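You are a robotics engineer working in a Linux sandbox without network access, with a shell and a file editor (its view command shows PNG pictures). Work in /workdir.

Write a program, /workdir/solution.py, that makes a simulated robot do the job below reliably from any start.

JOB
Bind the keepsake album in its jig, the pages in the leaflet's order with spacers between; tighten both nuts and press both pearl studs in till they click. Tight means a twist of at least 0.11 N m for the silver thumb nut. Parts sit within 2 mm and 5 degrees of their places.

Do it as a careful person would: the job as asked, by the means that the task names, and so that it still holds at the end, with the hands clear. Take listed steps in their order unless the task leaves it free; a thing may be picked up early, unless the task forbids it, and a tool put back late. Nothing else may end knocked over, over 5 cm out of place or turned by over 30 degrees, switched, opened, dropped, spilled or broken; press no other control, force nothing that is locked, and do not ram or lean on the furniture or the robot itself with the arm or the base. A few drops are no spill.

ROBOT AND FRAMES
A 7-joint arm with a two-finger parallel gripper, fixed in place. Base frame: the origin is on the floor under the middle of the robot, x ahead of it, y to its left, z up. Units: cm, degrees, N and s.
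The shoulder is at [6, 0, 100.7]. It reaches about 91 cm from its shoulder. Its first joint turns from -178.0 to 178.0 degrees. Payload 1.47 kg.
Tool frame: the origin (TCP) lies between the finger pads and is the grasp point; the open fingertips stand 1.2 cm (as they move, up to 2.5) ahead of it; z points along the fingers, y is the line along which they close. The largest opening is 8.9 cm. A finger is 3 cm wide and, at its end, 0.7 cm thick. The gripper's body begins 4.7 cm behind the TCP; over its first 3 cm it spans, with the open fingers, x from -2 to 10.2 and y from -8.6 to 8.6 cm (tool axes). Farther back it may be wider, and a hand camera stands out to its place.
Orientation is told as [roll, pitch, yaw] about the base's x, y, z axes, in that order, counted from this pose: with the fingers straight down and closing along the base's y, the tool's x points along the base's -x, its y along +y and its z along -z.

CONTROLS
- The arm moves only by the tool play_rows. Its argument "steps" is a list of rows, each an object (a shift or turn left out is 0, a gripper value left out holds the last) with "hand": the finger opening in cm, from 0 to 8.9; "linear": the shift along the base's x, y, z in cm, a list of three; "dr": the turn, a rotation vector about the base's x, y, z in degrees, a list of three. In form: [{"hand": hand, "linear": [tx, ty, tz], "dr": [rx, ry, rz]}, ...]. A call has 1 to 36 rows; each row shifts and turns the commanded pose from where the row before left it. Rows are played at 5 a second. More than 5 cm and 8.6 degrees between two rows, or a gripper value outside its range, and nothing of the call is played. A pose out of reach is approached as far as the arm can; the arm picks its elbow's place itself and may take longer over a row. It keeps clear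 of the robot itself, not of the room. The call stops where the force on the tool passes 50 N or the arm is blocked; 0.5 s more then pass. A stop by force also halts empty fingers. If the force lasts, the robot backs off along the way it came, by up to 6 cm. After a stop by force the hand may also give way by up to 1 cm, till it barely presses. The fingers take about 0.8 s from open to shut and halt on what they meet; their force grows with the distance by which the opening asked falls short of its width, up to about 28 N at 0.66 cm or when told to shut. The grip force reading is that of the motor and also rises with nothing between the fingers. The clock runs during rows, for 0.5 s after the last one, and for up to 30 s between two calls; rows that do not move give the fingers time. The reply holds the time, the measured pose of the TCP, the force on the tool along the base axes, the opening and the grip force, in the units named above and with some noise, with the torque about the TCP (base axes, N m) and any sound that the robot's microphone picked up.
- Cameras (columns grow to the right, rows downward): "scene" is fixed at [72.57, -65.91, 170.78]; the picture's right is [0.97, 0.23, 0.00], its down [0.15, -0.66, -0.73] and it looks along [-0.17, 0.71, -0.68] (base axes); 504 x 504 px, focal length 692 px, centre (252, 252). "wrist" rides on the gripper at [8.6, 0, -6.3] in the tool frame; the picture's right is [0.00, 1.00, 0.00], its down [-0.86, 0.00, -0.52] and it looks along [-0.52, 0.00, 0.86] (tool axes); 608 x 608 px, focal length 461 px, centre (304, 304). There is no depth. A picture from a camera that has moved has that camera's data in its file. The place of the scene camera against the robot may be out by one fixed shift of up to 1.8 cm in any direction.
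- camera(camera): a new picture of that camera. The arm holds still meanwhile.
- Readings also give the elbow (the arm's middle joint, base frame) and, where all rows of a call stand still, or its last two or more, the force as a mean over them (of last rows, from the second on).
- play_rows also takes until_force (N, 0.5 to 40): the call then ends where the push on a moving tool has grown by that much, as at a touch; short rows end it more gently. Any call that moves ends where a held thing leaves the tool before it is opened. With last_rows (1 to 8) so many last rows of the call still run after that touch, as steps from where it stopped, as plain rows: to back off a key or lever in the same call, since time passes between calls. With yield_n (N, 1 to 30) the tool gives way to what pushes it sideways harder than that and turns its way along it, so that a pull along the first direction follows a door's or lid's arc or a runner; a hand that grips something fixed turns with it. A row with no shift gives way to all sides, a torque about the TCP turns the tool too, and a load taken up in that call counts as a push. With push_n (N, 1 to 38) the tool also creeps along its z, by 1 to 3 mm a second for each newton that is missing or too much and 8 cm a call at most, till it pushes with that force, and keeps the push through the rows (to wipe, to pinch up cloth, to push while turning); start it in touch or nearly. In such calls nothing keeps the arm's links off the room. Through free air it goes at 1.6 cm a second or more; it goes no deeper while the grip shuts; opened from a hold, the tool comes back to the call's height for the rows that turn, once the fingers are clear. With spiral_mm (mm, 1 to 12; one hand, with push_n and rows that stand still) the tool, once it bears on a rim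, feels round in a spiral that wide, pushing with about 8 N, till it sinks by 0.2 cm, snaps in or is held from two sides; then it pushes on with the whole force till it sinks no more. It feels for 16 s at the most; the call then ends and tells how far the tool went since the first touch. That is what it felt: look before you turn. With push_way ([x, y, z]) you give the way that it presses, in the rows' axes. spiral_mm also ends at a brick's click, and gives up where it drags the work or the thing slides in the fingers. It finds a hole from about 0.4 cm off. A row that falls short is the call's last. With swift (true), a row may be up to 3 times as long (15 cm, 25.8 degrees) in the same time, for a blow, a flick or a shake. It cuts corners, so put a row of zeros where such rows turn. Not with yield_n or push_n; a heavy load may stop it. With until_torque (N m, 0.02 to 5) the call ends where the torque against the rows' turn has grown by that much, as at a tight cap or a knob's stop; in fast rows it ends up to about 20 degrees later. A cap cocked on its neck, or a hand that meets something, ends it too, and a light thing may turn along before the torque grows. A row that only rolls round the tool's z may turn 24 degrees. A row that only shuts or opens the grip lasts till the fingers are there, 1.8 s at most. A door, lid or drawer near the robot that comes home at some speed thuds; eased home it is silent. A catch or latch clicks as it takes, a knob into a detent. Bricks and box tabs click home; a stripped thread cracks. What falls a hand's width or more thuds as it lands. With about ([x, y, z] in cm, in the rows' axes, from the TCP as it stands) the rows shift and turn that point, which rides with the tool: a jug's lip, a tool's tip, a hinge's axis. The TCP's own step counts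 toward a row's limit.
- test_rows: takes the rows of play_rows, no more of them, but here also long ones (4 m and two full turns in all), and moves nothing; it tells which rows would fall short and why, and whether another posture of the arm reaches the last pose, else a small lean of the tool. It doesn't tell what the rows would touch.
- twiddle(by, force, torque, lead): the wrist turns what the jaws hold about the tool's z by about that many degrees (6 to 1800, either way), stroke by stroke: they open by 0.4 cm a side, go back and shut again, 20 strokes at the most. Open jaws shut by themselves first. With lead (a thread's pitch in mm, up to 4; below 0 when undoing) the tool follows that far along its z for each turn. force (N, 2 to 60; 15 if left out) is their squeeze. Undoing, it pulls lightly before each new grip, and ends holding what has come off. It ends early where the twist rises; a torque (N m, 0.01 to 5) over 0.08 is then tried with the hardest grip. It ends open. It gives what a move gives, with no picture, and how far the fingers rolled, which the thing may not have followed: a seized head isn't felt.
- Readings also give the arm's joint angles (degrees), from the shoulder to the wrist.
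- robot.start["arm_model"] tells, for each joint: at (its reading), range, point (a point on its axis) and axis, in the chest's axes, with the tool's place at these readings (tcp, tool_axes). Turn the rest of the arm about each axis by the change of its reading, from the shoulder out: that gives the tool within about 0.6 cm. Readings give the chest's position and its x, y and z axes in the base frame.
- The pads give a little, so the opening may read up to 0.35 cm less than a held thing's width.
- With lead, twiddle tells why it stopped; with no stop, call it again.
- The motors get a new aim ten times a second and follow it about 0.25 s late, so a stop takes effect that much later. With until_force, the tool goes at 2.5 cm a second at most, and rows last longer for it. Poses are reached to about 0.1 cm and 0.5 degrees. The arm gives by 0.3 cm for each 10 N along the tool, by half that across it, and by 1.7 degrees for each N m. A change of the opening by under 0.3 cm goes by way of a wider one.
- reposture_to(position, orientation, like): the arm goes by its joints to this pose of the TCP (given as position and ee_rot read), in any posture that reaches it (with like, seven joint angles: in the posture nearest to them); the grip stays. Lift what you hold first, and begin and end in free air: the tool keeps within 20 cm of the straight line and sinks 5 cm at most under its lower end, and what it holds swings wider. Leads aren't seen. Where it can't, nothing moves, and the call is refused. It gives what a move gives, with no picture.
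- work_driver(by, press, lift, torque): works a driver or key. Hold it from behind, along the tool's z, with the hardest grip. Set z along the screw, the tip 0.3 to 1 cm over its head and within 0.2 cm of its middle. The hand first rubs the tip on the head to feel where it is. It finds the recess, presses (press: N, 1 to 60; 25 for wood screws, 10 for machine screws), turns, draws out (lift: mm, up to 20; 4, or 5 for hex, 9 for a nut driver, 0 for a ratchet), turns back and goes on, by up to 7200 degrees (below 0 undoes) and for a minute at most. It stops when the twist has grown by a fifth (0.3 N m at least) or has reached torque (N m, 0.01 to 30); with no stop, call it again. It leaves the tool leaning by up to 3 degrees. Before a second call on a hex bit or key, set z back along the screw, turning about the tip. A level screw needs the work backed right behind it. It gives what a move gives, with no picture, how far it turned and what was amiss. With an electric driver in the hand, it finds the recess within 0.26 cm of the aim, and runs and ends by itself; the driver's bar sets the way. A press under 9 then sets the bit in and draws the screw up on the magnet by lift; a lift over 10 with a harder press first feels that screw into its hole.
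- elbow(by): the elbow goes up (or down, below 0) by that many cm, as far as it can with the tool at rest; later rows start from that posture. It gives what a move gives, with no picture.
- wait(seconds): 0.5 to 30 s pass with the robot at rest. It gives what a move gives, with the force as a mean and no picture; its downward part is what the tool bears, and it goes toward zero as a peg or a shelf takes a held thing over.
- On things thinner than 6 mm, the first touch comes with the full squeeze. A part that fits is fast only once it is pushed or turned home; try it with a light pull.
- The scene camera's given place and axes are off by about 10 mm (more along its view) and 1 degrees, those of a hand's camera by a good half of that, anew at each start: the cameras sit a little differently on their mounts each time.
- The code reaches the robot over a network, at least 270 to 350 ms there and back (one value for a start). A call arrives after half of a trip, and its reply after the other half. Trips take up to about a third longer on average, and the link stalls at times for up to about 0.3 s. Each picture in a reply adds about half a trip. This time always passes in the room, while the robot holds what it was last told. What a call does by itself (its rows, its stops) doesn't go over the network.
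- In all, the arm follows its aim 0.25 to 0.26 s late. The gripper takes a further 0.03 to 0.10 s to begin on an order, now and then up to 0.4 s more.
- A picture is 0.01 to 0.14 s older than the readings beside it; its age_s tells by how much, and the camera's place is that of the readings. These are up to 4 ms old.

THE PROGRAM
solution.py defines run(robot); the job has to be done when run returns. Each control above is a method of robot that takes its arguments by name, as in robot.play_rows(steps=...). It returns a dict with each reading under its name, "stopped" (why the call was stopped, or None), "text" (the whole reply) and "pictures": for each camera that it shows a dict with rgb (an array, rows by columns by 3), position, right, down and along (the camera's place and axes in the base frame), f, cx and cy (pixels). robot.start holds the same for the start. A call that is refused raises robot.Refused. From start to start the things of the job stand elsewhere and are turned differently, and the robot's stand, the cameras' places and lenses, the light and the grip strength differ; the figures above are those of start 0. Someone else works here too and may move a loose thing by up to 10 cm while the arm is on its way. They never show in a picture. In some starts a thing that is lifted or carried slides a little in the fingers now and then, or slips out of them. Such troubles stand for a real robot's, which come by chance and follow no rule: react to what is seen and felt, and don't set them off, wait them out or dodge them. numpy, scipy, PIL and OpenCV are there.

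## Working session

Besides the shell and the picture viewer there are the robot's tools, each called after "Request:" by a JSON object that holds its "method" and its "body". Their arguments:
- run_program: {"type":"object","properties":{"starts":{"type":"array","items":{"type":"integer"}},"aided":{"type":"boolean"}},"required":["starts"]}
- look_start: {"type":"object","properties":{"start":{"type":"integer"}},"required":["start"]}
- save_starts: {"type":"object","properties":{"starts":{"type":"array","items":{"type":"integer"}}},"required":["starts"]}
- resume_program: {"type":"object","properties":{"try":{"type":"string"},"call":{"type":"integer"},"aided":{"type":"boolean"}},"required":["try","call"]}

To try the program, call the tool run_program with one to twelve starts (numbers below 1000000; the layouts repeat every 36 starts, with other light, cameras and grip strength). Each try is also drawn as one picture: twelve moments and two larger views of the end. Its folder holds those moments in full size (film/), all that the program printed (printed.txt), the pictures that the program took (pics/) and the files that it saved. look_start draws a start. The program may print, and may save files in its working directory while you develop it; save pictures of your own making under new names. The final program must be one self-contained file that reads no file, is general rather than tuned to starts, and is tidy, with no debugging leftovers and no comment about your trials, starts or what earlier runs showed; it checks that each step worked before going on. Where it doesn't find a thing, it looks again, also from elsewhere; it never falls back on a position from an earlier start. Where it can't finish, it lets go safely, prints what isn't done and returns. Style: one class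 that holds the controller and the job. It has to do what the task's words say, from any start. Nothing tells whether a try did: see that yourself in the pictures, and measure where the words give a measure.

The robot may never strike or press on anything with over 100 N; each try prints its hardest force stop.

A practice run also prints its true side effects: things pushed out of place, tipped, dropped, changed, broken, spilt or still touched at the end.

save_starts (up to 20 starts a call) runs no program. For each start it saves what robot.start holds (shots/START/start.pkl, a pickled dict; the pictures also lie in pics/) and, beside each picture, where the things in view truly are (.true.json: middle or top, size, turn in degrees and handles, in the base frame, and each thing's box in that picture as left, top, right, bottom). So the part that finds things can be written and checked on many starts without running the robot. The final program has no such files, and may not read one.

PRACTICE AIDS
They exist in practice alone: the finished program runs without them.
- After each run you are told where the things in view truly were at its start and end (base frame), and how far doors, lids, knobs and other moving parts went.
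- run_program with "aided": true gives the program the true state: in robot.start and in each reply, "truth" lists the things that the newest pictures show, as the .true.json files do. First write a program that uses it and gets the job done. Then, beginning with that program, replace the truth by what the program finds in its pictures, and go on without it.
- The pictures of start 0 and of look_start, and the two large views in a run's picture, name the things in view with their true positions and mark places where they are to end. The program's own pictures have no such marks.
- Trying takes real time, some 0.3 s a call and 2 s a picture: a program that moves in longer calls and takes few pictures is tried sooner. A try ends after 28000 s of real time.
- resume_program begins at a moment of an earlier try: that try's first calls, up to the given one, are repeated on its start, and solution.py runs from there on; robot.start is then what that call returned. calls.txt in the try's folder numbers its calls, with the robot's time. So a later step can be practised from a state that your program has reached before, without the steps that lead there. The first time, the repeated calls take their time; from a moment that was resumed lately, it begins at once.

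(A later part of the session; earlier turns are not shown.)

```bash
cd /workdir && cat src/15_room.py src/20_cam.py src/40_stock.py dev.py st.sh
```

```text
    # ---------------------------------------------------------------- keeping clear of things

    @staticmethod
    def fingertip(opening):
        """How far the fingertips stand ahead of the TCP."""
        return np.sqrt(5.5 ** 2 - (opening / 2 - 0.85) ** 2) - 2.98

    def finger_boxes(self, tool, opening, spare=0.0):
        tip, inner = self.fingertip(opening) + spare, opening / 2 - spare
        return [box(tool, FINGER_HALF_WIDTH + spare, (side * inner, side * (inner + thick + 2 * spare)), span)
                for thick, span in ((0.7, (tip - 1.7, tip)), (1.5, (tip - 4, tip - 1.7)), (3, (-4.7, tip - 4)))
                for side in (-1, 1)]

    def hand_boxes(self, tool, opening):
        """The fingers, knuckles, body, its side box, the camera, the wrist and the forearm."""
        arm = self.posture(tool)
        forearm = pose(turn(swing(Z, arm.forearm)), arm.wrist)
        return self.finger_boxes(tool, opening) + [
            box(tool, 2, max(5.3, opening / 2 + 4.2), (-9, -4.7)), box(tool, 3.8, 5.3, (-15, -7.7)),
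            box(tool, (-6, -3.5), 2, (-14, -9)), box(tool, (2, 11.5), 2, (-11, -4.7)),
            box(tool, 4.5, (-5.7, 4.5), (-30, -15)), box(forearm, 4.5, 4.5, (-25, 4.5))]

    def obstacles(self, skip=None):
        solids = [solid for group in self.fixtures.values() for solid in group]
        return solids + [box(part.frame, *part.kind.spans) for part in self.parts
                         if part is not skip and part is not self.held]

    def clearance(self, tool, opening, obstacles):
        """The least gap between the obstacles and the hand with what it holds."""
        load = [box(tool @ self.held.grip, *self.held.kind.spans)] if self.held else []
        return gap(self.hand_boxes(tool, opening) + load, obstacles)

    @staticmethod
    def sweep(start, goal):
        """Close poses from one to another; the camera swings round by the side away from the robot."""
        def numbers(tool):
            tilt, azimuth = swing(-Z, tool[:3, 2]), bearing(tool[:3, 3] - SHOULDER)
            return np.r_[tool[:3, 3], tilt, azimuth - (azimuth - bearing(turn(-tilt) @ -tool[:3, 0])) % 360]

        first, last = numbers(start), numbers(goal)
        change = last - first
        count = int(max(length(change[:3]) / 3, (length(change[3:6]) + abs(change[6])) / 8)) + 1
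        return [pose(turn(step[3:6]) @ turn(Z * step[6]) @ DOWN, step[:3])
                for step in np.linspace(first, last, count + 1)[1:]]

    def route(self, goal, opening):
        """A clear way to the pose: straight, or else raised and drawn in toward the robot."""
        def withdrawn(tool, height, inward):
            toward = unit((SHOULDER - tool[:3, 3]) * (1, 1, 0))
            return moved(tool, inward * toward + max(0, self.table + height - tool[2, 3]) * Z)

        obstacles = self.obstacles()
        margin = min(1.5, *(self.clearance(end, opening, obstacles) - 0.1 for end in (self.aim, goal)))
        ways = [[withdrawn(self.aim, height, first), withdrawn(goal, height, last)]
                for height, first, last in product((0, 8, 12, 17, 25), (0, 3, 9, 18), (0, 3, 9, 18))]
        paths = []
        for way in ways:
            stops = [self.aim, *way, goal]
            paths.append([tool for leg in zip(stops, stops[1:]) for tool in self.sweep(*leg)])
        for path in sorted(paths, key=len):
            middle = path[len(path) // 2::-1] + path[len(path) // 2 + 1:]
            if all(self.clearance(tool, opening, obstacles) > margin and self.posture(tool).spare > 0.1
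                   for tool in middle):
                return path
        return None

    def follow(self, path, opening=None):
        """Goes along the poses, and tells whether it got to the last one."""
        if path is None or self.play(path, hand=opening, rest=2):
            return False
        self.mind_elbow()
        return length(path[-1][:3, 3] - self.tool[:3, 3]) < 1 and length(turn_between(path[-1], self.tool)) < 3

    def travel(self, goal, opening=None):
        """Goes to the pose by a clear way, by way of home if a joint's stop holds the arm up."""
        widest, load = max(opening or 0, self.reading["opening"]), self.held
        path = self.route(goal, widest)
        if self.follow(path, opening):
            return True
        if path is None or (load and not self.holding()):
            return False
        self.withdraw()
        return (not load or self.holding()) and self.follow(self.route(goal, widest), opening)

    def withdraw(self):
        """Rises, draws in toward the robot and goes home."""
        inward = (SHOULDER - self.tool[:3, 3]) * (1, 1, 0)
        raised = moved(self.tool, unit(inward) * np.clip(length(inward) - 45, 0, 30)
                       + max(0, self.table + 22 - self.tool[2, 3]) * Z)
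        self.follow(self.route(raised, self.reading["opening"]) or [moved(self.tool, 4 * Z), raised])
        self.go_home()

    # ---------------------------------------------------------------- pictures

    def view_of(self, picture, camera=None):
        """A picture with its camera's pose and its colours as log R/G, log B/G and log G."""
        if camera is None:
            axes = np.array([picture[key] for key in ("right", "down", "along")]).T
            camera = pose(axes, picture["position"])
        rgb = np.asarray(picture["rgb"], np.float32)
        red, green, blue = cv2.split(np.log(cv2.GaussianBlur(rgb, (0, 0), 0.7) + 4))
        return Record(rgb=rgb, colour=np.dstack([red - green, blue - green, green]) - self.tint,
                      camera=camera, focal=picture["f"], tool=self.tool,
                      centre=np.array([picture["cx"], picture["cy"]]) - 0.5,
                      clear=np.ones(rgb.shape[:2], np.float32))

    def snap(self):
        return self.hand_view(self.listen(self.robot.camera(camera="wrist"))["pictures"]["wrist"])

    def hand_view(self, picture):
        view = self.view_of(picture, self.tool @ self.mount)
        for solid in self.finger_boxes(self.tool, self.reading["opening"], 0.08):
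            self.blank(view, view.clear, solid)
        return view

    def blank(self, view, image, solid):
        """Clears the part of an image that a box covers."""
        pixels = np.clip(self.project(view, corners(solid)), -1e5, 1e5)
        cv2.fillConvexPoly(image, cv2.convexHull(pixels.round().astype(np.int32)), 0)

    @staticmethod
    def project(view, points):
        seen = local(view.camera, points)
        return view.focal * seen[..., :2] / np.maximum(seen[..., 2:], 0.1) + view.centre

    @staticmethod
    def flatten(view, image, frame, half, scale):
        """The image as it lies on the frame's xy plane; columns run along x and rows along y."""
        lens = np.array([[view.focal, 0, view.centre[0]], [0, view.focal, view.centre[1]], [0, 0, 1]])
        grid = np.array([[1 / scale, 0, -half[0]], [0, 1 / scale, -half[1]], [0, 0, 1]])
        warp = lens @ (np.linalg.inv(view.camera) @ frame)[:3, [0, 1, 3]] @ grid
        size = (round(2 * half[0] * scale) + 1, round(2 * half[1] * scale) + 1)
        return cv2.warpPerspective(image, warp, size, flags=cv2.INTER_LINEAR | cv2.WARP_INVERSE_MAP)

    def looking(self, target, distance, axes, pixel=(0, -40)):
        """The tool pose with these axes that shows the target that far from the picture's middle."""
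        ray = axes @ self.mount[:3, :3] @ unit(np.array([*pixel, 460.0]))
        return pose(axes, target - distance * ray - axes @ self.mount[:3, 3])

    def match(self, view, image, frame, half, shape, reach, yaws, scale=3):
        """Correlates a shape with an image on a plane; returns the peaks as (score, pose).

        shape(x, y) gives the expected value and the weight of each point within reach of it.
        """
        flat = self.flatten(view, image, frame, half, scale)
        size = int(reach * scale)
        y, x = np.mgrid[-size:size + 1, -size:size + 1] / scale
        best, best_yaw = np.zeros_like(flat), np.zeros_like(flat)
        for yaw in yaws:
            cos, sin = np.cos(np.radians(yaw)), np.sin(np.radians(yaw))
            value, weight = (a.astype(np.float32) for a in shape(cos * x + sin * y, cos * y - sin * x))
            value, weight = cv2.GaussianBlur(value, (0, 0), 0.7), weight / weight.sum()
            value -= (value * weight).sum()
            mean, square, joint = (cv2.filter2D(a, -1, b, borderType=cv2.BORDER_CONSTANT) for a, b in
                                   ((flat, weight), (flat * flat, weight), (flat, value * weight)))
            score = joint / np.sqrt((square - mean ** 2 + 0.02) * (value ** 2 * weight).sum())
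            best_yaw[score > best] = yaw
            best = np.maximum(best, score)
        peaks = np.argwhere((best == cv2.dilate(best, np.ones((2 * scale + 1,) * 2))) & (best > 0.3))
        found = [(best[row, column], nudge(frame, (0, 0, best_yaw[row, column],
                                                   column / scale - half[0], row / scale - half[1], 0)))
                 for row, column in peaks]
        return sorted(found, key=lambda peak: -peak[0])

    # ---------------------------------------------------------------- taking stock

    def look_at(self, target, distance, leans=(31, 20, 40, 10, 50, 0, 60), pixel=(0, -20)):
        """A picture of a point from the first side that the hand can safely get to, or None."""
        obstacles, ahead = self.obstacles(), bearing(self.jig[:3, 0]) - 90
        for farther, lean, side in product((0, 5, 10), leans, (0, -30, 30, -60, 60)):
            tool = self.looking(target, distance + farther, self.tool_axes(ahead + side, lean), pixel)
            if self.reaches(tool) and self.clearance(tool, WIDE_OPEN, obstacles) > 1.5:
                if self.travel(tool, WIDE_OPEN):
                    return self.snap()
        return None

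    def read_leaflet(self):
        for distance, leans in ((46, (62, 56, 50)), (52, (56, 50, 44)), (40, (64, 58, 52))):
            view = self.look_at(carry(self.jig, (2, 16, 11)), distance, leans)
            sheet = view and self.spot_leaflet(view)
            order = sheet is not None and self.page_order(view, sheet)
            if order:
                self.fixtures["leaflet"] = [box(sheet, 21.1, (-15.6, 15), (-19, 0.2))]
                return order
        raise Unfinished("the leaflet could not be read")

    def loose(self, kind):
        return [part for part in self.parts if part.kind is kind and not part.done]

    def placed(self, kind):
        return [part for part in self.parts if part.kind is kind and part.done]

    def survey(self, wanted=None, aside=(0, 0)):
        """Looks over the table: all of it, or until a part of the wanted kind turns up."""
        for x, y, distance in SURVEY:
            if not self.loose(wanted):
                self.take_stock(carry(self.jig, (x + aside[0], y + aside[1], 0)), distance)

    def take_stock(self, spot, distance=32):
        """Looks down on a spot and notes the parts, the rests and the bare table around it."""
        spot = np.r_[spot[:2], self.table]
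        view = self.look_at(spot, distance)
        if view is None:
            return
        for kind in (SPACER, COVER, *PAGES):
            if kind is SPACER or not self.placed(kind):
                for frame in self.spot_plates(view, kind, spot, 26):
                    if not self.threaded(kind, frame) and (kind is not SPACER or frame[2, 3] < self.table + 4):
                        self.enter(kind, frame, view)
        for kind, place in self.small_things(view, spot + 0.9 * Z, 26):
            self.enter(kind, pose(place=place), view)
        for cover in self.placed(COVER):
            for kind, place in self.small_things(view, cover.frame[:3, 3] + 0.8 * Z, 6):
                x, y, _ = local(cover.frame, place)
                if max(abs(x) - PAGE_LENGTH / 2, abs(y) - PAGE_WIDTH / 2, 1 - np.hypot(abs(x) - POST_X, y - POST_Y)) < 0:
                    self.enter(kind, pose(place=place), view)
        for rest, kinds in ((SPACER_REST, [SPACER]), (PAGE_REST, PAGES)):
            places = [part.frame[:3, 3] for kind in kinds for part in self.loose(kind)]
            if rest.name not in self.fixtures and len(places) > 3 and length(np.mean(places, 0) - spot) < 18:
                self.note_rest(view, rest, np.mean(places, 0), 23)
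        bare = self.flatten(view, self.bare_table(view), self.jig, MAP_HALF, MAP_SCALE)
        self.tabletop |= cv2.morphologyEx(bare, cv2.MORPH_CLOSE, np.ones((9, 9)))

    def note_rest(self, view, rest, around, radius):
        """Notes a rest and its rails, if the picture shows it within a radius of a point."""
        for frame in self.spot_plates(view, rest, around, radius)[:1]:
            frame = pose(turn(Z * bearing(frame[:3, 0])), (*frame[:2, 3], self.table + 0.8))
            self.fixtures[rest.name] = [box(frame, *rest.spans)] + [
                box(frame @ shift(x), 0.4, rest.width / 2, (0, 0.8)) for x in rest.rails]

    def threaded(self, kind, frame):
        """Whether a plate at this pose has both posts through its holes."""
        holes = local(self.album, carry(frame, [(x, y, 0) for x, y, _ in kind.holes[:2]]))
        return (length(np.c_[abs(holes[:, 0]) - POST_X, holes[:, 1] - POST_Y]) < 0.5).all()

    def enter(self, kind, frame, view):
        """Notes a part that was seen, unless it is known from a better view."""
        pixel = self.project(view, frame[:3, 3])
        seen = Record(kind=kind, frame=frame, doubt=length(pixel - view.centre), done=False, grip=None)
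        for part in self.parts:
            apart = length(self.project(view, part.frame[:3, 3]) - pixel)
            if (part.kind is kind and not part.done and (kind is not SPACER or apart < 18) if kind.flat
                    else not part.kind.flat and apart < 20):
                if seen.doubt < part.doubt and not part.done:
                    vars(part).update(vars(seen))
                return
        if kind.flat or self.misses(seen) < 3:
            self.parts.append(seen)

    def misses(self, part):
        """How often a close look has found nothing where this part seems to be."""
        return sum(kind is part.kind and length(place - part.frame[:3, 3]) < 1.5 for kind, place in self.missed)

    def lose(self, part):
        """Forgets where a part was, and looks for it around there."""
        self.parts = [other for other in self.parts if other is not part]
        self.take_stock(part.frame[:3, 3])

    def examine(self, part):
        """Takes a close look at a part, and tells whether it is there."""
        place, kind = part.frame[:3, 3], part.kind
        if kind.flat:
            view = self.look_at(place, 22)
            frame = view and self.confirm_plate([view], kind, part.frame)
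        else:
            views = [self.look_at(place, 19, pixel=(aside, -60)) for aside in (-170, 170)]
            part.kind, frame = all(views) and self.confirm_round(views, place) or (kind, None)
        if frame is None:
            self.missed.append((kind, place))
            self.lose(part)
            return False
        part.frame, part.doubt = frame, 0
        return part.kind is kind

    def find(self, kind):
        """The handiest loose part of a kind; the table is searched again if none is known."""
        for aside in ((0, 0), (-5, 6), (5, -6)):
            self.survey(kind, aside)
        if not self.loose(kind):
            raise Unfinished(f"no {kind.name} was found")
        return min(self.loose(kind), key=lambda part: (self.misses(part), length(part.frame[:3, 3] - SHOULDER)))
import sys, pickle, copy; sys.path.insert(0,'/workdir')
from main import *
np.set_printoptions(precision=2,suppress=True,linewidth=220)
def say(m):
    for n in ('steps.txt','log.txt'):
        with open(n,'a') as f: print(m,file=f)
class Dev(AlbumBinder):
    verbose=True
    def play(s,path,**k):
        r=super().play(path,**k); l=s.reading
        g=path[-1] if len(path) else s.tool
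        with open('log.txt','a') as f: print(f"{l['t']:.0f} play",s.tool[:3,3] if s.jig is None else local(s.jig,s.tool[:3,3]),'lag',local(s.aim,s.tool[:3,3]) if not r else '',turn_between(g,s.tool).round(1),(r or '')[:40],'F',l['ft_force'],'o',l['opening'],np.round(l['joint angles']).astype(int),file=f)
        return r
    def note(s,r,aim=None):
        if r.get('heard'): say(f"{r.get('t')} HEARD {r['heard']}")
        return super().note(r,aim)
    def snap(s):
        r=s.listen(s.robot.camera(camera='wrist')); v=s.hand_view(r['pictures']['wrist']); s.n=getattr(s,'n',0)+1; s.truth=r.get('truth',[])
        pickle.dump(dict(truth=s.truth,f=v.focal,centre=v.centre,parts=[(p.kind.name,p.frame,p.done) for p in s.parts],held=s.held and (s.held.kind.name,s.held.grip),rgb=v.rgb.astype(np.uint8),tool=v.tool,opening=s.reading['opening'],mount=s.mount,jig=s.jig,tint=s.tint,fixtures=s.fixtures),open(f'v{s.n:03d}.pkl','wb')); return v
def loadview(f):
    d=pickle.load(open(f,'rb')); b=AlbumBinder(Record(start=dict(ee_rot=[0,0,0],position=[0,0,0],opening=d['opening'],stopped=None,pictures=dict(wrist=dict(right=X,down=Y,along=Z,position=Z)))))
    b.tool=d['tool']; b.mount=d['mount']; b.jig=d['jig']; b.tint=d['tint']; b.fixtures=d.get('fixtures',{})
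    if b.jig is not None: b.table=b.jig[2,3]
    b.truth=d.get('truth',[]); b.parts=[Record(kind=KINDS[n],frame=F,done=dn,doubt=0,grip=None) for n,F,dn in d.get('parts',[])]; b.d=d
    cx,cy=d.get('centre',np.array([303.5,303.5]))+0.5
    return b,b.hand_view(dict(rgb=d['rgb'],f=d.get('f',460.7),cx=cx,cy=cy))
def sv(n,im): cv2.imwrite(f'/workdir/v/{n}.png',np.clip(im,0,255).astype(np.uint8)[:,:,::-1])
def quickstart(c):
    c.verbose=False; c.find_jig(); print('cal',c.jig[:3,3],bearing(c.jig[:3,0]),(np.linalg.inv(CAMERA_MOUNT)@c.mount)[:3,3])

def desc(F,J=None):
    if J is not None: F=np.linalg.inv(J)@F
    return f"{F[:3,3]} yaw {bearing(F[:3,0]):.1f} tilt {(F[:3,:3].T@swing(Z,F[:3,2]))[:2].round(1)}"
KINDS={k.name:k for k in list(globals().values())+PAGES if isinstance(k,Record) and hasattr(k,'name')}
def saving(c,names=('survey','stack','fasten','press_stud')):
    def wrap(name):
        base=getattr(c,name)
        def f(*a,**k):
            r=base(*a,**k)
            if name!='survey' or not a:
                c.note(c.robot.wait(seconds=0.5),c.aim); c.k=getattr(c,'k',0)+1; save(c,f's{c.k}')
            return r
        setattr(c,name,f)
    for n in names:
        if hasattr(c,n): wrap(n)
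    _twiddle(c)
def _twiddle(c):
    base=c.robot.twiddle
    def f(**k):
        r=base(**k); say(f"{r['t']:.0f} twiddle {local(c.jig,r['position'])} {extra(r)[-170:]}"); return r
    c.robot.twiddle=f
def save(c,name):
    """keep the controller's state, to go on with resume_program"""
    d={k:v for k,v in vars(c).items() if k not in('robot','reading') and not callable(v)}
    pickle.dump(d,open(name+'.state','wb')); print('SAVED',name,'t',c.reading['t'])
def restore(robot,path):
    r=robot.wait(seconds=0.5); c=Dev(Record(start=r)); c.robot=robot; d=pickle.load(open('/workdir/runs/'+path+'.state','rb')); vars(c).update(d)
    for p in c.parts: p.kind=KINDS[p.kind.name]
    c.note(r,d['aim']); return c
def extra(r):
    keys=('t:','position','ee_rot','ft_force','wrist_torque','opening','grasp_force','joint angles','elbow','chest','mean force')
    return ' | '.join(l for l in r['text'].split('\n') if not l.startswith(keys))
def tr(r,name):
    return [(t['centre'],t['yaw'],t['tilt']) for t in r.get('truth',[]) if name in t['name']]

def _wrap(name,show):
    base=getattr(AlbumBinder,name)
    def f(s,*a,**k):
        r=base(s,*a,**k)
        try: m=show(s,r,*a,**k)
        except Exception as e: m='ERR '+repr(e)
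        if m is not None:
            m=f"{s.reading['t']:.0f} v{getattr(s,'n',0)} {name}: {m}"
            with open('steps.txt','a') as f: print(m,file=f)
            with open('log.txt','a') as f: print(m,file=f)
        return r
    setattr(Dev,name,f)
def gd(g): return f"{g[:3,3]} pitch {bearing(np.array([-g[2,2],g[0,2]])):.1f} roll {np.degrees(np.arcsin(g[1,2])):.1f}"
def lean_of(T): return f"lean {angle(T[:3,2],-Z):.0f} yaw {bearing(T[:3,1])-90:.0f}"
_wrap('examine',lambda s,r,p:f"{r} {p.kind.name} {desc(p.frame,s.jig)}")
_wrap('lose',lambda s,r,p:f"{p.kind.name} was {local(s.jig,p.frame[:3,3])} now {[local(s.jig,q.frame[:3,3]).round(1).tolist() for q in s.loose(p.kind)]}")
_wrap('grip_at',lambda s,r,p,k:f"{r} {p.kind.name} {desc(p.frame,s.jig)} {lean_of(k.tool)} d{k.depth:.2f} o{s.reading['opening']} {gd(p.grip) if p.grip is not None else ''}")
_wrap('measure_grip',lambda s,r:f"{r} {gd(s.held.grip)} {s.dbg}")
_wrap('pick',lambda s,r,p,f=None:None if r else f"{r} {p.kind.name} {desc(p.frame,s.jig)}")
_wrap('put_down',lambda s,r:f"{local(s.jig,s.tool[:3,3])} {lean_of(s.tool)}")
_wrap('on_posts',lambda s,r,k,seat:f"{k.name} {r is not None and desc(r,seat)} {s.dbg[0]}")
_wrap('press_down',lambda s,r,t:f"{t}")
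_wrap('follow',lambda s,r,p,o=None:None if r else f"FAILED path {p and len(p)} {s.reading['stopped']} {np.round(s.reading['joint angles'])}")
_wrap('ease_to',lambda s,r,g,h,t=2.5:f"stopped at {local(s.jig,s.tool[:3,3])-local(s.jig,g[:3,3])} F {s.reading['ft_force']} {s.reading['stopped'][:40]}" if r else None)
_wrap('tighten',lambda s,r,n:f"{r} {local(s.jig,s.tool[:3,3])} {extra(s.reading)[-150:]}")
_wrap('insert',lambda s,r,k,m,d:f"{bool(r)} {k.name} mouth {local(s.jig,m)} foot {r and local(s.jig,carry(s.tool@r.grip,(0,0,k.spans[2][0])))}")
_wrap('view_album',lambda s,r:f"{desc(r[1],s.jig)}")
_wrap('lifts_album',lambda s,r:r or None)
_wrap('calibrate',lambda s,r,b:f"{r} {desc(s.jig)} mount {local(CAMERA_MOUNT,s.mount[:3,3])} {turn_between(CAMERA_MOUNT,s.mount)}")
_wrap('read_leaflet',lambda s,r:[k.name[:-5] for k in r])
_wrap('survey',lambda s,r,*a:None if a else ' '.join(f"{p.kind.name.split()[0 if p.kind.flat else 1]}{local(s.jig,p.frame[:3,3]).round(1)}" for p in s.parts)+' '+str(list(s.fixtures)))
_wrap('slide_rest',lambda s,r,w:f"{r} {w@s.jig[:3,:3]} now {local(s.jig,s.fixtures['page rest'][0][:3,3])}")
_wrap('hook',lambda s,r,p:f"{r} {desc(p.frame,s.jig)} {lean_of(s.tool)}")
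_wrap('swivel',lambda s,r,p:f"{r} {desc(p.frame,s.jig)} {lean_of(s.tool)}")
_wrap('note_rest',lambda s,r,v,k,a,rad:f"{k.name} {k.name in s.fixtures and desc(s.fixtures[k.name][0],s.jig)[:32]}")
_wrap('nut_on_post',lambda s,r,v,f:f"{r is not None and desc(r,f)}")
#!/bin/bash
# st.sh RUN from-pattern count
grep -v -E "measure_grip: True|ease_to" runs/$1/steps.txt | grep -A${3:-20} -m1 -E "$2" | sed 's/  */ /g' | cut -c1-${4:-160}
```

```bash
cd /workdir && cat src/30_cal.py src/35_plates.py
```

```text
    # ---------------------------------------------------------------- the jig and the camera

    def spot_jig(self, view):
        """The rough pose of the red back cover with its three buttons, or None."""
        def back_cover(x, y):
            button = np.hypot(np.minimum(abs(x), abs(abs(x) - BUTTON_X)), y - BUTTON_Y) < BUTTON_RADIUS
            card = (abs(x) < PAGE_LENGTH / 2) & (abs(y) < PAGE_WIDTH / 2)
            return card & ~button, (abs(x) < 6.3) & (abs(y) < 3.4)

        redness = view.colour[..., 0] + 1.2 * np.minimum(view.colour[..., 1] + 0.1, 0)
        found = self.match(view, np.clip((redness - 0.3) / 0.4, 0, 1), shift(40, 0, self.table + 0.5),
                           (55, 85), back_cover, 7.5, range(0, 360, 8))
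        return found[0][1] if found and found[0][0] > 0.63 else None

    def button_eyes(self, view, buttons):
        """The buttons' thread holes near this pose: their places in that frame and their pixels."""
        scale, half = 25, (6, 3)
        flat = cv2.GaussianBlur(self.flatten(view, view.rgb[..., :2].mean(2), buttons, half, scale), (0, 0), 1)
        disc = cv2.getStructuringElement(cv2.MORPH_ELLIPSE, (9, 9))
        dark = cv2.morphologyEx(flat, cv2.MORPH_BLACKHAT, disc)
        corners = lattice((-1, 1), (-1, 1)) * BUTTON_EYE
        fours = np.min([np.roll(dark, (corner * scale).round().astype(int), (0, 1))
                        for corner in corners], 0)
        grid = np.dstack(np.mgrid[:dark.shape[0], :dark.shape[1]][::-1]) / scale - half
        places, pixels = [], []
        for middle in lattice((-BUTTON_X, 0, BUTTON_X), (BUTTON_Y,)):
            near = fours * (length(grid - middle) < 1.7)
            for corner in corners if near.max() > 10 else ():
                eye = grid.reshape(-1, 2)[near.argmax()] + corner
                for _ in range(3):
                    patch = length(grid - eye) < 0.2
                    eye = np.average(grid[patch], 0, np.maximum(dark[patch] - 0.3 * dark[patch].max(), 1e-6))
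                places.append((*(middle + corner), 0))
                pixels.append(self.project(view, carry(buttons, (*eye, 0))))
        return np.reshape(places, (-1, 3)), np.reshape(pixels, (-1, 2))

    def adjust(self, views, buttons):
        """Fits the camera's mount and the buttons' pose to the views; returns the pose and misses."""
        eyes = [self.button_eyes(view, buttons) for view in views]
        mount = self.mount

        def misses(step):
            self.mount = nudge(mount, step[:6])
            for view in views:
                view.camera = view.tool @ self.mount
            frame = nudge(buttons, (0, 0, *step[6:]))
            return np.concatenate([(self.project(view, carry(frame, places)) - pixels).ravel()
                                   for view, (places, pixels) in zip(views, eyes)] + [0.3 * step[:6]])

        step = least_squares(misses, np.zeros(10), loss="cauchy", f_scale=1.0).x
        return nudge(buttons, (0, 0, *step[6:])), abs(misses(step)[:-6])

    def calibrate(self, buttons):
        """Looks at the buttons from many sides to find the camera's true mount and the jig."""
        yaw, views = bearing(buttons[:3, 0]), []
        for side, lean, roll, pixel in ((0, 0, 0, (0, -50)), (0, 28, 0, (-100, 60)),
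                                        (0, -15, -10, (-100, -160)), (-55, 15, 0, (130, -120)),
                                        (-90, 25, 0, (0, -120)), (-125, 10, 0, (-130, -120)),
                                        (-180, 0, 0, (0, -50)), (-180, 25, -10, (0, 50))):
            tool = self.looking(buttons[:3, 3], 20.5, self.tool_axes(yaw + side, lean, roll), pixel)
            if self.reaches(tool) and self.follow([tool]):
                views.append(self.snap())
        for _ in range(3):
            buttons, misses = self.adjust(views, buttons)
        if (misses < 1).sum() < 90:
            self.mount = CAMERA_MOUNT
            return False
        self.jig = self.album = buttons @ shift(z=-BACK_COVER_TOP - ORNAMENT)
        self.table = self.jig[2, 3]
        ring = carry(self.jig, lattice(np.linspace(-7, 7, 30), (-8, -7, -6, 6, 7), (0,)))
        seen = np.concatenate([self.sample(view, view.colour, ring)[self.shown(view, ring)] for view in views])
        self.tint[:2] = np.median(seen[seen[:, 2] <= np.median(seen[:, 2]), :2], 0) - TABLE_COLOUR
        self.fixtures = {"table": [box(self.jig, 100, 100, (-5, 0))],
                         "jig": [box(self.jig, 7.6, 4.1, (0, 0.6)), box(self.jig, 6.3, 3.4, (0, 1.5))]}
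        self.note_album(self.jig)
        return True

    def note_album(self, frame):
        """Keeps the album's place; it has some play in the jig."""
        self.album = pose(turn(Z * bearing(frame[:3, 0])), (*frame[:2, 3], self.table))
        self.fixtures["posts"] = [box(self.album @ shift(x, POST_Y), 0.22, 0.22, (0, POST_TOP))
                                  for x in (-POST_X, POST_X)]

    def find_jig(self):
        """Finds the jig with the scene camera or from above, then exactly with the hand camera."""
        seen = self.spot_jig(self.view_of(self.robot.start["pictures"]["scene"]))
        self.go_home()
        sweep = [SHOULDER * (1, 1, 0) + 58 * turn(Z * side) @ X + self.table * Z for side in (30, 0, 60, -30)]
        for spot in ([] if seen is None else [seen[:3, 3]]) + sweep:
            tool = self.looking(spot, 35, self.tool_axes(bearing(spot - SHOULDER) - 80, 25))
            if self.follow([tool], WIDE_OPEN):
                seen = self.spot_jig(self.snap())
                if seen is not None and self.calibrate(seen):
                    return
                self.go_home()
        raise Unfinished("the jig was not found")

    # ---------------------------------------------------------------- finding flat things

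    @staticmethod
    def likeness(colours, colour, spread=0.2):
        return np.exp(-np.sum(((colours[..., :len(colour)] - colour) / spread) ** 2, -1)).astype(np.float32)

    def sample(self, view, image, points):
        pixels = self.project(view, points).astype(np.float32)
        values = cv2.remap(image, pixels.reshape(-1, pixels.shape[-2], 2), None, cv2.INTER_LINEAR)
        return values.reshape(pixels.shape[:-1] + image.shape[2:])

    def shown(self, view, points):
        """Which of the points lie in the picture, clear of the fingers."""
        return self.sample(view, view.clear, points) > 0.99

    def face_colour(self, view, kind, frame):
        """The colour that the plate's face has in this picture."""
        points = carry(frame, FACE_GRID * kind.size)
        colours = self.sample(view, view.colour, points)
        weights = self.likeness(colours, kind.colour) * self.shown(view, points)
        return np.median(colours[weights >= 0.5 * weights.max()], 0)

    def plate_edges(self, view, kind, frame, reach):
        """Searches across the outline for the plate's edges, each seen as a plane through the camera.

        Where a side face shows, the edge may be anywhere on it: that is its slack, in pixels.
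        """
        eye, white = view.camera[:3, 3], tuple(kind.colour) == WHITE
        rays = local(frame, eye) - kind.outline
        facing = np.maximum(np.sum(unit(rays) * kind.outward, 1), 0) * ((kind.sides < 4) | (not white))
        points = kind.outline - np.outer(facing > 0, Z * kind.size[2] * (0.5 if white else 1))
        slack = facing * kind.size[2] * view.focal / length(rays) * (0.5 if white else 0.15)
        stride = length(frame[:3, 3] - eye) / view.focal / 2
        span, count = max(4, round(0.25 / stride)), round(reach / stride)
        offsets = np.arange(-count - span, count + span + 1) * stride
        lines = carry(frame, points[:, None] + kind.outward[:, None] * offsets[:, None])
        colours = self.sample(view, view.colour, lines)
        like = self.likeness(colours, self.face_colour(view, kind, frame)[:2], 0.11 if white else 0.22)
        weights = (like + 1e-6) * np.exp(3 * colours[..., 2]) * (offsets < 0)
        light = np.average(colours[..., 2], 1, weights)[:, None]
        like *= np.exp(-((colours[..., 2] - light) / (0.25 if white else 1.2)) ** 2)
        total, offsets = np.cumsum(like, 1), offsets[span:-span]
        drop = (2 * total[:, span:-span] - total[:, :-2 * span] - total[:, 2 * span:]) / span
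        slope = length(gaussian_filter1d(self.sample(view, view.rgb, lines), 1.5, 1, order=1))[:, span:-span]
        best = (np.maximum(drop, 0) ** 2 * slope * np.exp(-0.7 * (offsets / reach) ** 2)).argmax(1)
        near = slope ** 4 * (abs(np.arange(len(offsets)) - best[:, None]) <= 3) + 1e-9
        seen = carry(frame, points + kind.outward * (near @ offsets / near.sum(1))[:, None])
        planes = unit(np.cross(seen - eye, np.cross(Z, kind.outward) @ frame[:3, :3].T))
        found = drop[np.arange(len(points)), best] > 0.25
        usable = self.shown(view, lines[:, span:-span:2]).all(1) & ((facing == 0) | (kind.sides < 4))
        return [column[usable] for column in (points, planes, 0 * points + eye, kind.sides, slack, found)]

    def fit(self, views, kind, frame, reaches=(1.0, 0.6, 0.3, 0.15), stiffness=(0.1, 0.1, 0, 0, 0, 0)):
        """Fits a plate's pose to its edges, held to the guess by a stiffness for each turn and shift.

        Returns the pose and its support: the share of the outline that fits, or 0 if sides are amiss.
        """
        start, spread, pull = frame, 0.0, np.r_[np.maximum(stiffness, 0.01), 1.0 if kind.flat else 30.0]
        edges = self.plate_edges if kind.flat else self.round_edges
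        for reach in reaches:
            points, planes, eyes, sides, slack, found = map(np.concatenate, zip(
                *(edges(view, kind, frame, reach) for view in views)))
            for _ in range(5):
                rays = carry(frame, points) - eyes
                normals = planes * (views[0].focal / length(rays))[:, None]
                misses = np.sum(rays * normals, 1) + spread
                normals = normals @ frame[:3, :3]
                slopes = np.c_[np.radians(np.cross(points, normals)), normals, np.ones(len(points))]
                weights = found / (1 + (misses ** 2 + 9 * slack ** 2) / (0.4 + 3 * reach) ** 2)
                drift = np.r_[turn_between(start, frame) @ start[:3, :3], local(start, frame[:3, 3]), spread]
                step = -np.linalg.solve((slopes.T * weights) @ slopes + np.diag(pull ** 2),
                                        (slopes.T * weights) @ misses + pull ** 2 * drift)
                frame, spread = nudge(frame, step), spread + step[6]
        fitting = found & (abs(misses) < 1.3 + slack)
        shares = [fitting[sides == side].mean() for side in range(5) if (sides == side).sum() > 3]
        lenient = bool(not kind.flat or kind.rails or fitting[sides == 4].sum() > max(9, 0.75 * (sides == 4).sum()))
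        whole = len(shares) >= 4 and sorted(shares)[lenient] > 0.25 and abs(spread) < 1.5
        self.dbg = (np.round(shares, 2), round(spread, 2))
        return frame, fitting.mean() if whole else 0.0

    def confirm_plate(self, views, kind, guess):
        """The pose of a plate that lies near a guess, turned so that its holes fit, or None."""
        amiss = length(self.face_colour(views[-1], kind, guess)[:2] - kind.colour)
        if amiss > (0.12 if kind is SPACER else 0.22):
            return None
        wide, best, merit = kind.width == PAGE_WIDTH, None, -np.inf
        for tilt in ((0, 0), (20, 0), (-20, 0), (0, 12), (0, -12), (45, 0), (-45, 0)) if wide else ((0, 0),):
            rough = self.fit(views, kind, nudge(guess, (*tilt, 0, 0, 0, 0)), (1.0, 0.6, 0.3))[0]
            for yaw in (0, 180) if wide else (0,):
                frame, share = self.fit(views, kind, nudge(rough, (0, 0, yaw, 0, 0, 0)), (0.3, 0.15))
                contrast = 0 if kind.rails else self.hole_contrast(views[-1], kind, frame)
                if (share > 0.55 and contrast < 0.6 and share - contrast / 2 > merit
                        and -0.6 < frame[2, 3] - self.table < 8):
                    best, merit = frame, share - contrast / 2
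            if merit > 0.8:
                break
        return best

    def spot_plates(self, view, kind, around, radius):
        """The poses of the plates of a kind that a picture shows within a radius of a point."""
        def card(x, y):
            outside = np.maximum(abs(x) - kind.size[0] / 2, abs(y) - kind.size[1] / 2)
            return outside < 0, abs(outside) < 0.9

        image = self.likeness(view.colour, kind.colour, 0.22) * view.clear
        if kind.rails:
            image = 1 - self.likeness(view.colour, TABLE_COLOUR, 0.3)
        elif kind is SPACER:
            image = np.clip(view.colour[..., 2] + 3 * np.minimum(view.colour[..., 1], 0), 3, 6) * view.clear
        for name in ("leaflet", "jig") if kind is COVER else ("leaflet",):
            self.blank(view, image, self.fixtures[name][0])
        plane = moved(self.jig, np.r_[(around - self.jig[:3, 3])[:2], 0.8 if kind.rails else 1.5])
        yaws = range(-30, 31, 4) if kind.rails else range(0, 180, 7)
        peaks = self.match(view, image, plane, (radius, radius), card, length(kind.size) / 2 + 1, yaws)
        found = []
        for _, frame in peaks[:14 if kind is SPACER else 3]:
            if all(length(frame[:3, 3] - other[:3, 3]) > kind.width * 0.7 for other in found):
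                frame = self.confirm_plate([view], kind, frame)
                if frame is not None and all(length(frame[:3, 3] - other[:3, 3]) > 1 for other in found):
                    found.append(frame)
        return found

    def hole_contrast(self, view, kind, frame):
        """How much like the plate's face its post holes look, from 0 to 1."""
        points = carry(frame, [(x + dx, y + dy, 0) for x, y, _ in kind.holes[:2]
                               for dx, dy in lattice((-0.12, 0, 0.12), (-0.12, 0, 0.12))])
        like = self.likeness(self.sample(view, view.colour, points), self.face_colour(view, kind, frame), 0.3)
        shown = self.shown(view, points)
        return like[shown].mean() if shown.any() else 0.55

    # ---------------------------------------------------------------- the leaflet

    def spot_leaflet(self, view):
        """The pose of the white sheet that leans behind the jig, or None."""
        sheet = pose(turn(X * LEAFLET_SLOPE), Z * LEAFLET_FOOT) @ shift(y=LEAFLET.width / 2)
        frames = [self.jig @ pose(turn(Z * yaw), (x, y, 0)) @ sheet
                  for x, y, yaw in lattice(range(-8, 13), range(4, 20), range(-15, 16, 3))]
        blue = view.colour[..., 1] + view.colour[..., 2]
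        inside, outside = (np.array([carry(frame, LEAFLET.outline + side * LEAFLET.outward) for frame in frames])
                           for side in (-0.6, 0.6))
        steps = np.clip(self.sample(view, blue, inside) - self.sample(view, blue, outside), -0.15, 0.15)
        best = frames[(steps * self.shown(view, inside) * self.shown(view, outside)).sum(1).argmax()]
        frame, share = self.fit([view], LEAFLET, best, (1.0, 0.6, 0.4))
        return frame if share > 0.5 else None

    def page_order(self, view, sheet):
        """The pages in the order of the leaflet's panels 2 to 6, by the colour of each new page."""
        colours = np.array([kind.colour for kind in PAGES]) - WHITE
        votes = []
        for panel in range(1, 6):
            middle = np.array([-15.0 + 10.0 * (panel % 4), 7.9 - 8.3 * (panel // 4), 0])
            patch = middle + lattice(np.linspace(-2.6, 2.6, 40), np.linspace(-1.3, 1.3, 20), (0,))
            seen = self.sample(view, view.colour, carry(sheet, patch))[:, :2] - self.face_colour(view, LEAFLET, sheet)[:2]
            seen = seen[length(seen) > 0.2]
            votes.append((angle(seen[:, None], colours) < 22).sum(0))
        panels, pages = linear_sum_assignment(votes, maximize=True)
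        return [PAGES[page] for page in pages] if np.array(votes)[panels, pages].min() > 40 else None
```

```bash
cd /workdir && cat src/38_rounds.py; nproc; ls runs | tail -5
```

```text
    # ---------------------------------------------------------------- finding nuts and studs

    @staticmethod
    def unhidden(kind, points, ray):
        """Which points of a round part its own body leaves in sight along a ray."""
        steps = points[:, None] + np.arange(0.1, 1.9, 0.12)[:, None] * ray
        radii, heights = kind.profile.T
        body = np.interp(steps[..., 2], 0.97 * heights + np.arange(len(heights)) * 1e-4, radii, 0, 0)
        return (length(steps[..., :2]) > body - 0.02).all(1)

    def contour(self, kind, ray):
        """Evenly spread points on a round part's rims and outline as seen along a ray, with normals."""
        radius, height, outward, upward = kind.meridian.T
        cosine = -upward * ray[2] / np.maximum(outward * length(ray[:2]), 1e-9)
        grazed = np.tile((abs(cosine) < 1) & (outward > 0.1), 2)
        azimuth = np.arctan2(ray[1], ray[0]) + np.outer((-1, 1), np.arccos(np.clip(cosine, -1, 1))).ravel()
        spokes = np.c_[np.cos(azimuth), np.sin(azimuth), 0 * azimuth]
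        radius, height, outward, upward = np.tile(kind.meridian, (2, 1)).T[..., None]
        points = np.r_[kind.rims, (radius * spokes + height * Z)[grazed]]
        normals = np.r_[unit(np.cross(np.cross(Z, kind.rims), ray)), (outward * spokes + upward * Z)[grazed]]
        seen = self.unhidden(kind, points, ray)
        points, normals = points[seen], normals[seen]
        crowded = np.tril(length(np.cross(points[:, None] - points, ray)) < 0.07, -1)
        keep = np.ones(len(points), bool)
        for index in np.flatnonzero(crowded.any(1)):
            keep[index] = not (crowded[index] & keep).any()
        return points[keep], normals[keep]

    def round_edges(self, view, kind, frame, reach):
        """Searches across a round part's contour for its edges; returns what plate_edges does."""
        eye = view.camera[:3, 3]
        ray = unit(local(frame, eye))
        points, normals = self.contour(kind, ray)
        stride = length(frame[:3, 3] - eye) / view.focal / 2
        offsets = np.arange(-round(reach / stride) - 4, round(reach / stride) + 5) * stride
        lines = carry(frame, points[:, None] + normals[:, None] * offsets[:, None])
        slope = length(gaussian_filter1d(np.sqrt(self.sample(view, view.rgb, lines)), 1.2, 1, order=1))
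        best = (slope * np.exp(-(offsets / reach) ** 2)).argmax(1)
        near = slope ** 4 * (abs(np.arange(len(offsets)) - best[:, None]) <= 3) + 1e-12
        seen = carry(frame, points + normals * (near @ offsets / near.sum(1))[:, None])
        planes = unit(np.cross(seen - eye, np.cross(ray, normals) @ frame[:3, :3].T))
        sides = (bearing(self.project(view, seen) - self.project(view, frame[:3, 3])) // 90 % 4).astype(int)
        found = slope[np.arange(len(points)), best] > 0.1
        usable = self.shown(view, lines[:, 3:-3]).all(1)
        return [column[usable] for column in (points, planes, 0 * points + eye, sides, 0.0 * sides, found)]

    def round_guesses(self, view, kind, place):
        """Poses of a round part near a place, scored by edges and by brass, the likeliest first."""
        def pick(image, points):
            pixels = (self.project(view, points)[:, None] + shifts[:, None]).round().astype(int)
            return image[tuple(np.clip(pixels, 0, len(image) - 1).T[::-1])].T

        slopes = cv2.Sobel(view.colour, -1, 1, 0, scale=1 / 8) + 1j * cv2.Sobel(view.colour, -1, 0, 1, scale=1 / 8)
        grain = (slopes ** 2).sum(2) / ((abs(slopes) ** 2).sum(2) + 0.035 ** 2)
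        brass = np.clip((-view.colour[..., 1] - 0.45) / 0.3, 0, 1) * view.clear
        scale, ray = view.focal / local(view.camera, place)[2], unit(view.camera[:3, 3] - place)
        shifts, guesses = lattice(*[np.arange(-7, 8) * max(1, round(0.07 * scale))] * 2), []
        for slant in range(0, 181, 12):
            own_ray = turn(Y * slant) @ Z
            rolls = np.linspace(0, 360, int(28 * own_ray[0]) + 1, endpoint=False)
            frames = [pose(turn(ray * roll) @ turn(swing(Z, ray)) @ turn(-Y * slant), place) for roll in rolls]
            points, normals = self.contour(kind, own_ray)
            skin = kind.skin[self.unhidden(kind, kind.skin, own_ray)]
            golden = (skin[:, 2] > kind.brass[0]) & (skin[:, 2] < kind.brass[1])
            points, beside, skin = (np.array([carry(frame, spots) for frame in frames])
                                    for spots in (points, points + 0.1 * normals, skin))
            across = unit(self.project(view, beside) - self.project(view, points)) @ (1, -1j)
            edges = ((pick(grain, points) * across[:, None] ** 2).real - 0.3) * pick(view.clear, points)
            scores = edges.sum(2) + 40 * np.where(golden, pick(brass, skin) - 0.4, -pick(brass, skin)).mean(2)
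            guesses += [(row.max(), moved(frame, view.camera[:3, :2] @ shifts[row.argmax()] / scale))
                        for row, frame in zip(scores, frames)]
        return sorted(guesses, key=lambda guess: -guess[0])

    def bare_table(self, view):
        """Marks the pixels that show the table top."""
        bare = (self.likeness(view.colour, TABLE_COLOUR, 0.05) * view.clear > 0.5) & (view.colour[..., 2] > 4)
        return cv2.morphologyEx(np.uint8(bare), cv2.MORPH_OPEN, np.ones((13, 13)))

    def small_things(self, view, around, radius):
        """The kinds and places of compact silver or brass spots around a point, the plainest first."""
        scale, plane, bare = 10, moved(self.jig, around - self.jig[:3, 3]), self.bare_table(view)
        if not bare.any():
            return []
        free = cv2.fillConvexPoly(0 * view.clear, cv2.convexHull(cv2.findNonZero(bare)), 1)
        free *= cv2.erode(view.clear, np.ones((5, 5)))
        plates = [box(part.frame, *part.kind.spans) for part in self.parts if part.kind.flat]
        for solid in self.fixtures["leaflet"] + self.fixtures["jig"] + plates if around[2] < self.table + 4 else ():
            self.blank(view, free, solid)
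        colour, free = (self.flatten(view, image, plane, (radius, radius), scale) for image in (view.colour, free))
        red, blue, light = cv2.split(colour)
        lines = [cv2.line(np.zeros((31, 31), np.uint8), (k, 0), (30 - k, 30), 1) for k in range(0, 30, 5)]
        lines += [line.T[::-1].copy() for line in lines]
        bluer, yellower, greyer = (
            np.min([cv2.morphologyEx(image, cv2.MORPH_TOPHAT, line) for line in lines], 0) * (free > 0.99)
            for image in (blue, -blue, -red))
        silver = np.clip(np.maximum(bluer - 0.02, greyer - 0.3) / 0.08, 0, 1) * (np.hypot(red, blue) < 0.16)
        brass = (np.clip((yellower - 0.03) / 0.12, 0, 1) * (blue + 0.55 * red < -0.16)
                 * (light > np.median(view.colour[bare > 0, 2]) - 0.75))
        silver, brass = (cv2.GaussianBlur(image, (0, 0), 0.5 * scale) for image in (silver, brass))
        ground = sum(self.likeness(colour, *tone) for tone in ((TABLE_COLOUR, 0.07), (BROWN, 0.2), (COVER.colour, 0.3)))
        strength = (silver + brass) * (cv2.blur(ground, (45, 45)) > 0.3)
        peaks = np.argwhere((strength == cv2.dilate(strength, np.ones((19, 19)))) & (strength > 0.08))
        return [(STUD if brass[row, column] > 0.045 else NUT,
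                 carry(plane, (column / scale - radius, row / scale - radius, 0)))
                for row, column in sorted(peaks, key=lambda peak: -strength[tuple(peak)])]

    def confirm_round(self, views, around):
        """The kind and pose of the nut or stud that two views show near a point, or None."""
        spots = [min((place for _, place in self.small_things(view, around, 5)), default=around,
                     key=lambda place: length(place - around)) for view in views]
        pairs = []
        for kind in (NUT, STUD):
            firsts, seconds = (self.round_guesses(view, kind, spot) for view, spot in zip(views, spots))
            axes = np.array([frame[:3, 2] for _, frame in seconds])
            for score, frame in firsts[:40]:
                other_score, other = seconds[np.argmax(angle(axes, frame[:3, 2]) < 15)]
                pairs.append((score + other_score, kind, frame, other))
        for score, kind, *frames in sorted(pairs, key=lambda pair: -pair[0])[:3]:
            eyes = np.array([view.camera[:3, 3] for view in views])
            rays = unit(np.array([frame[:3, 3] for frame in frames]) - eyes)
            ranges = np.linalg.lstsq(rays.T * (1, -1), eyes[1] - eyes[0], rcond=None)[0]
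            frame = pose(frames[0][:3, :3], (eyes + ranges[:, None] * rays).mean(0))
            frame, share = self.fit(views, kind, frame, (0.25, 0.15, 0.1), (0.1, 0.1, 9, 0, 0, 0))
            if angle(frame[:3, 2], Z) < 26:
                standing = pose(place=carry(frame, 0.4 * Z) - 0.4 * Z)
                standing, other_share = self.fit(views, kind, standing, (0.2, 0.1), (99, 99, 99, 0, 0, 0))
                if other_share > share - 0.15:
                    foot = standing[2, 3] + kind.spans[2][0] - self.table
                    error = min(foot, foot - SPACER_REST.size[2], key=abs)
                    frame = moved(standing, -error * (abs(error) < 0.25) * rays.sum(0) / rays[:, 2].sum())
                    share = other_share
            if score > 15 and share > 0.6 and 0.1 < frame[2, 3] - self.table < 7:
                return kind, frame
        return None
2
036_start11
036_start12
036_start5
036_start7
036_start9
```

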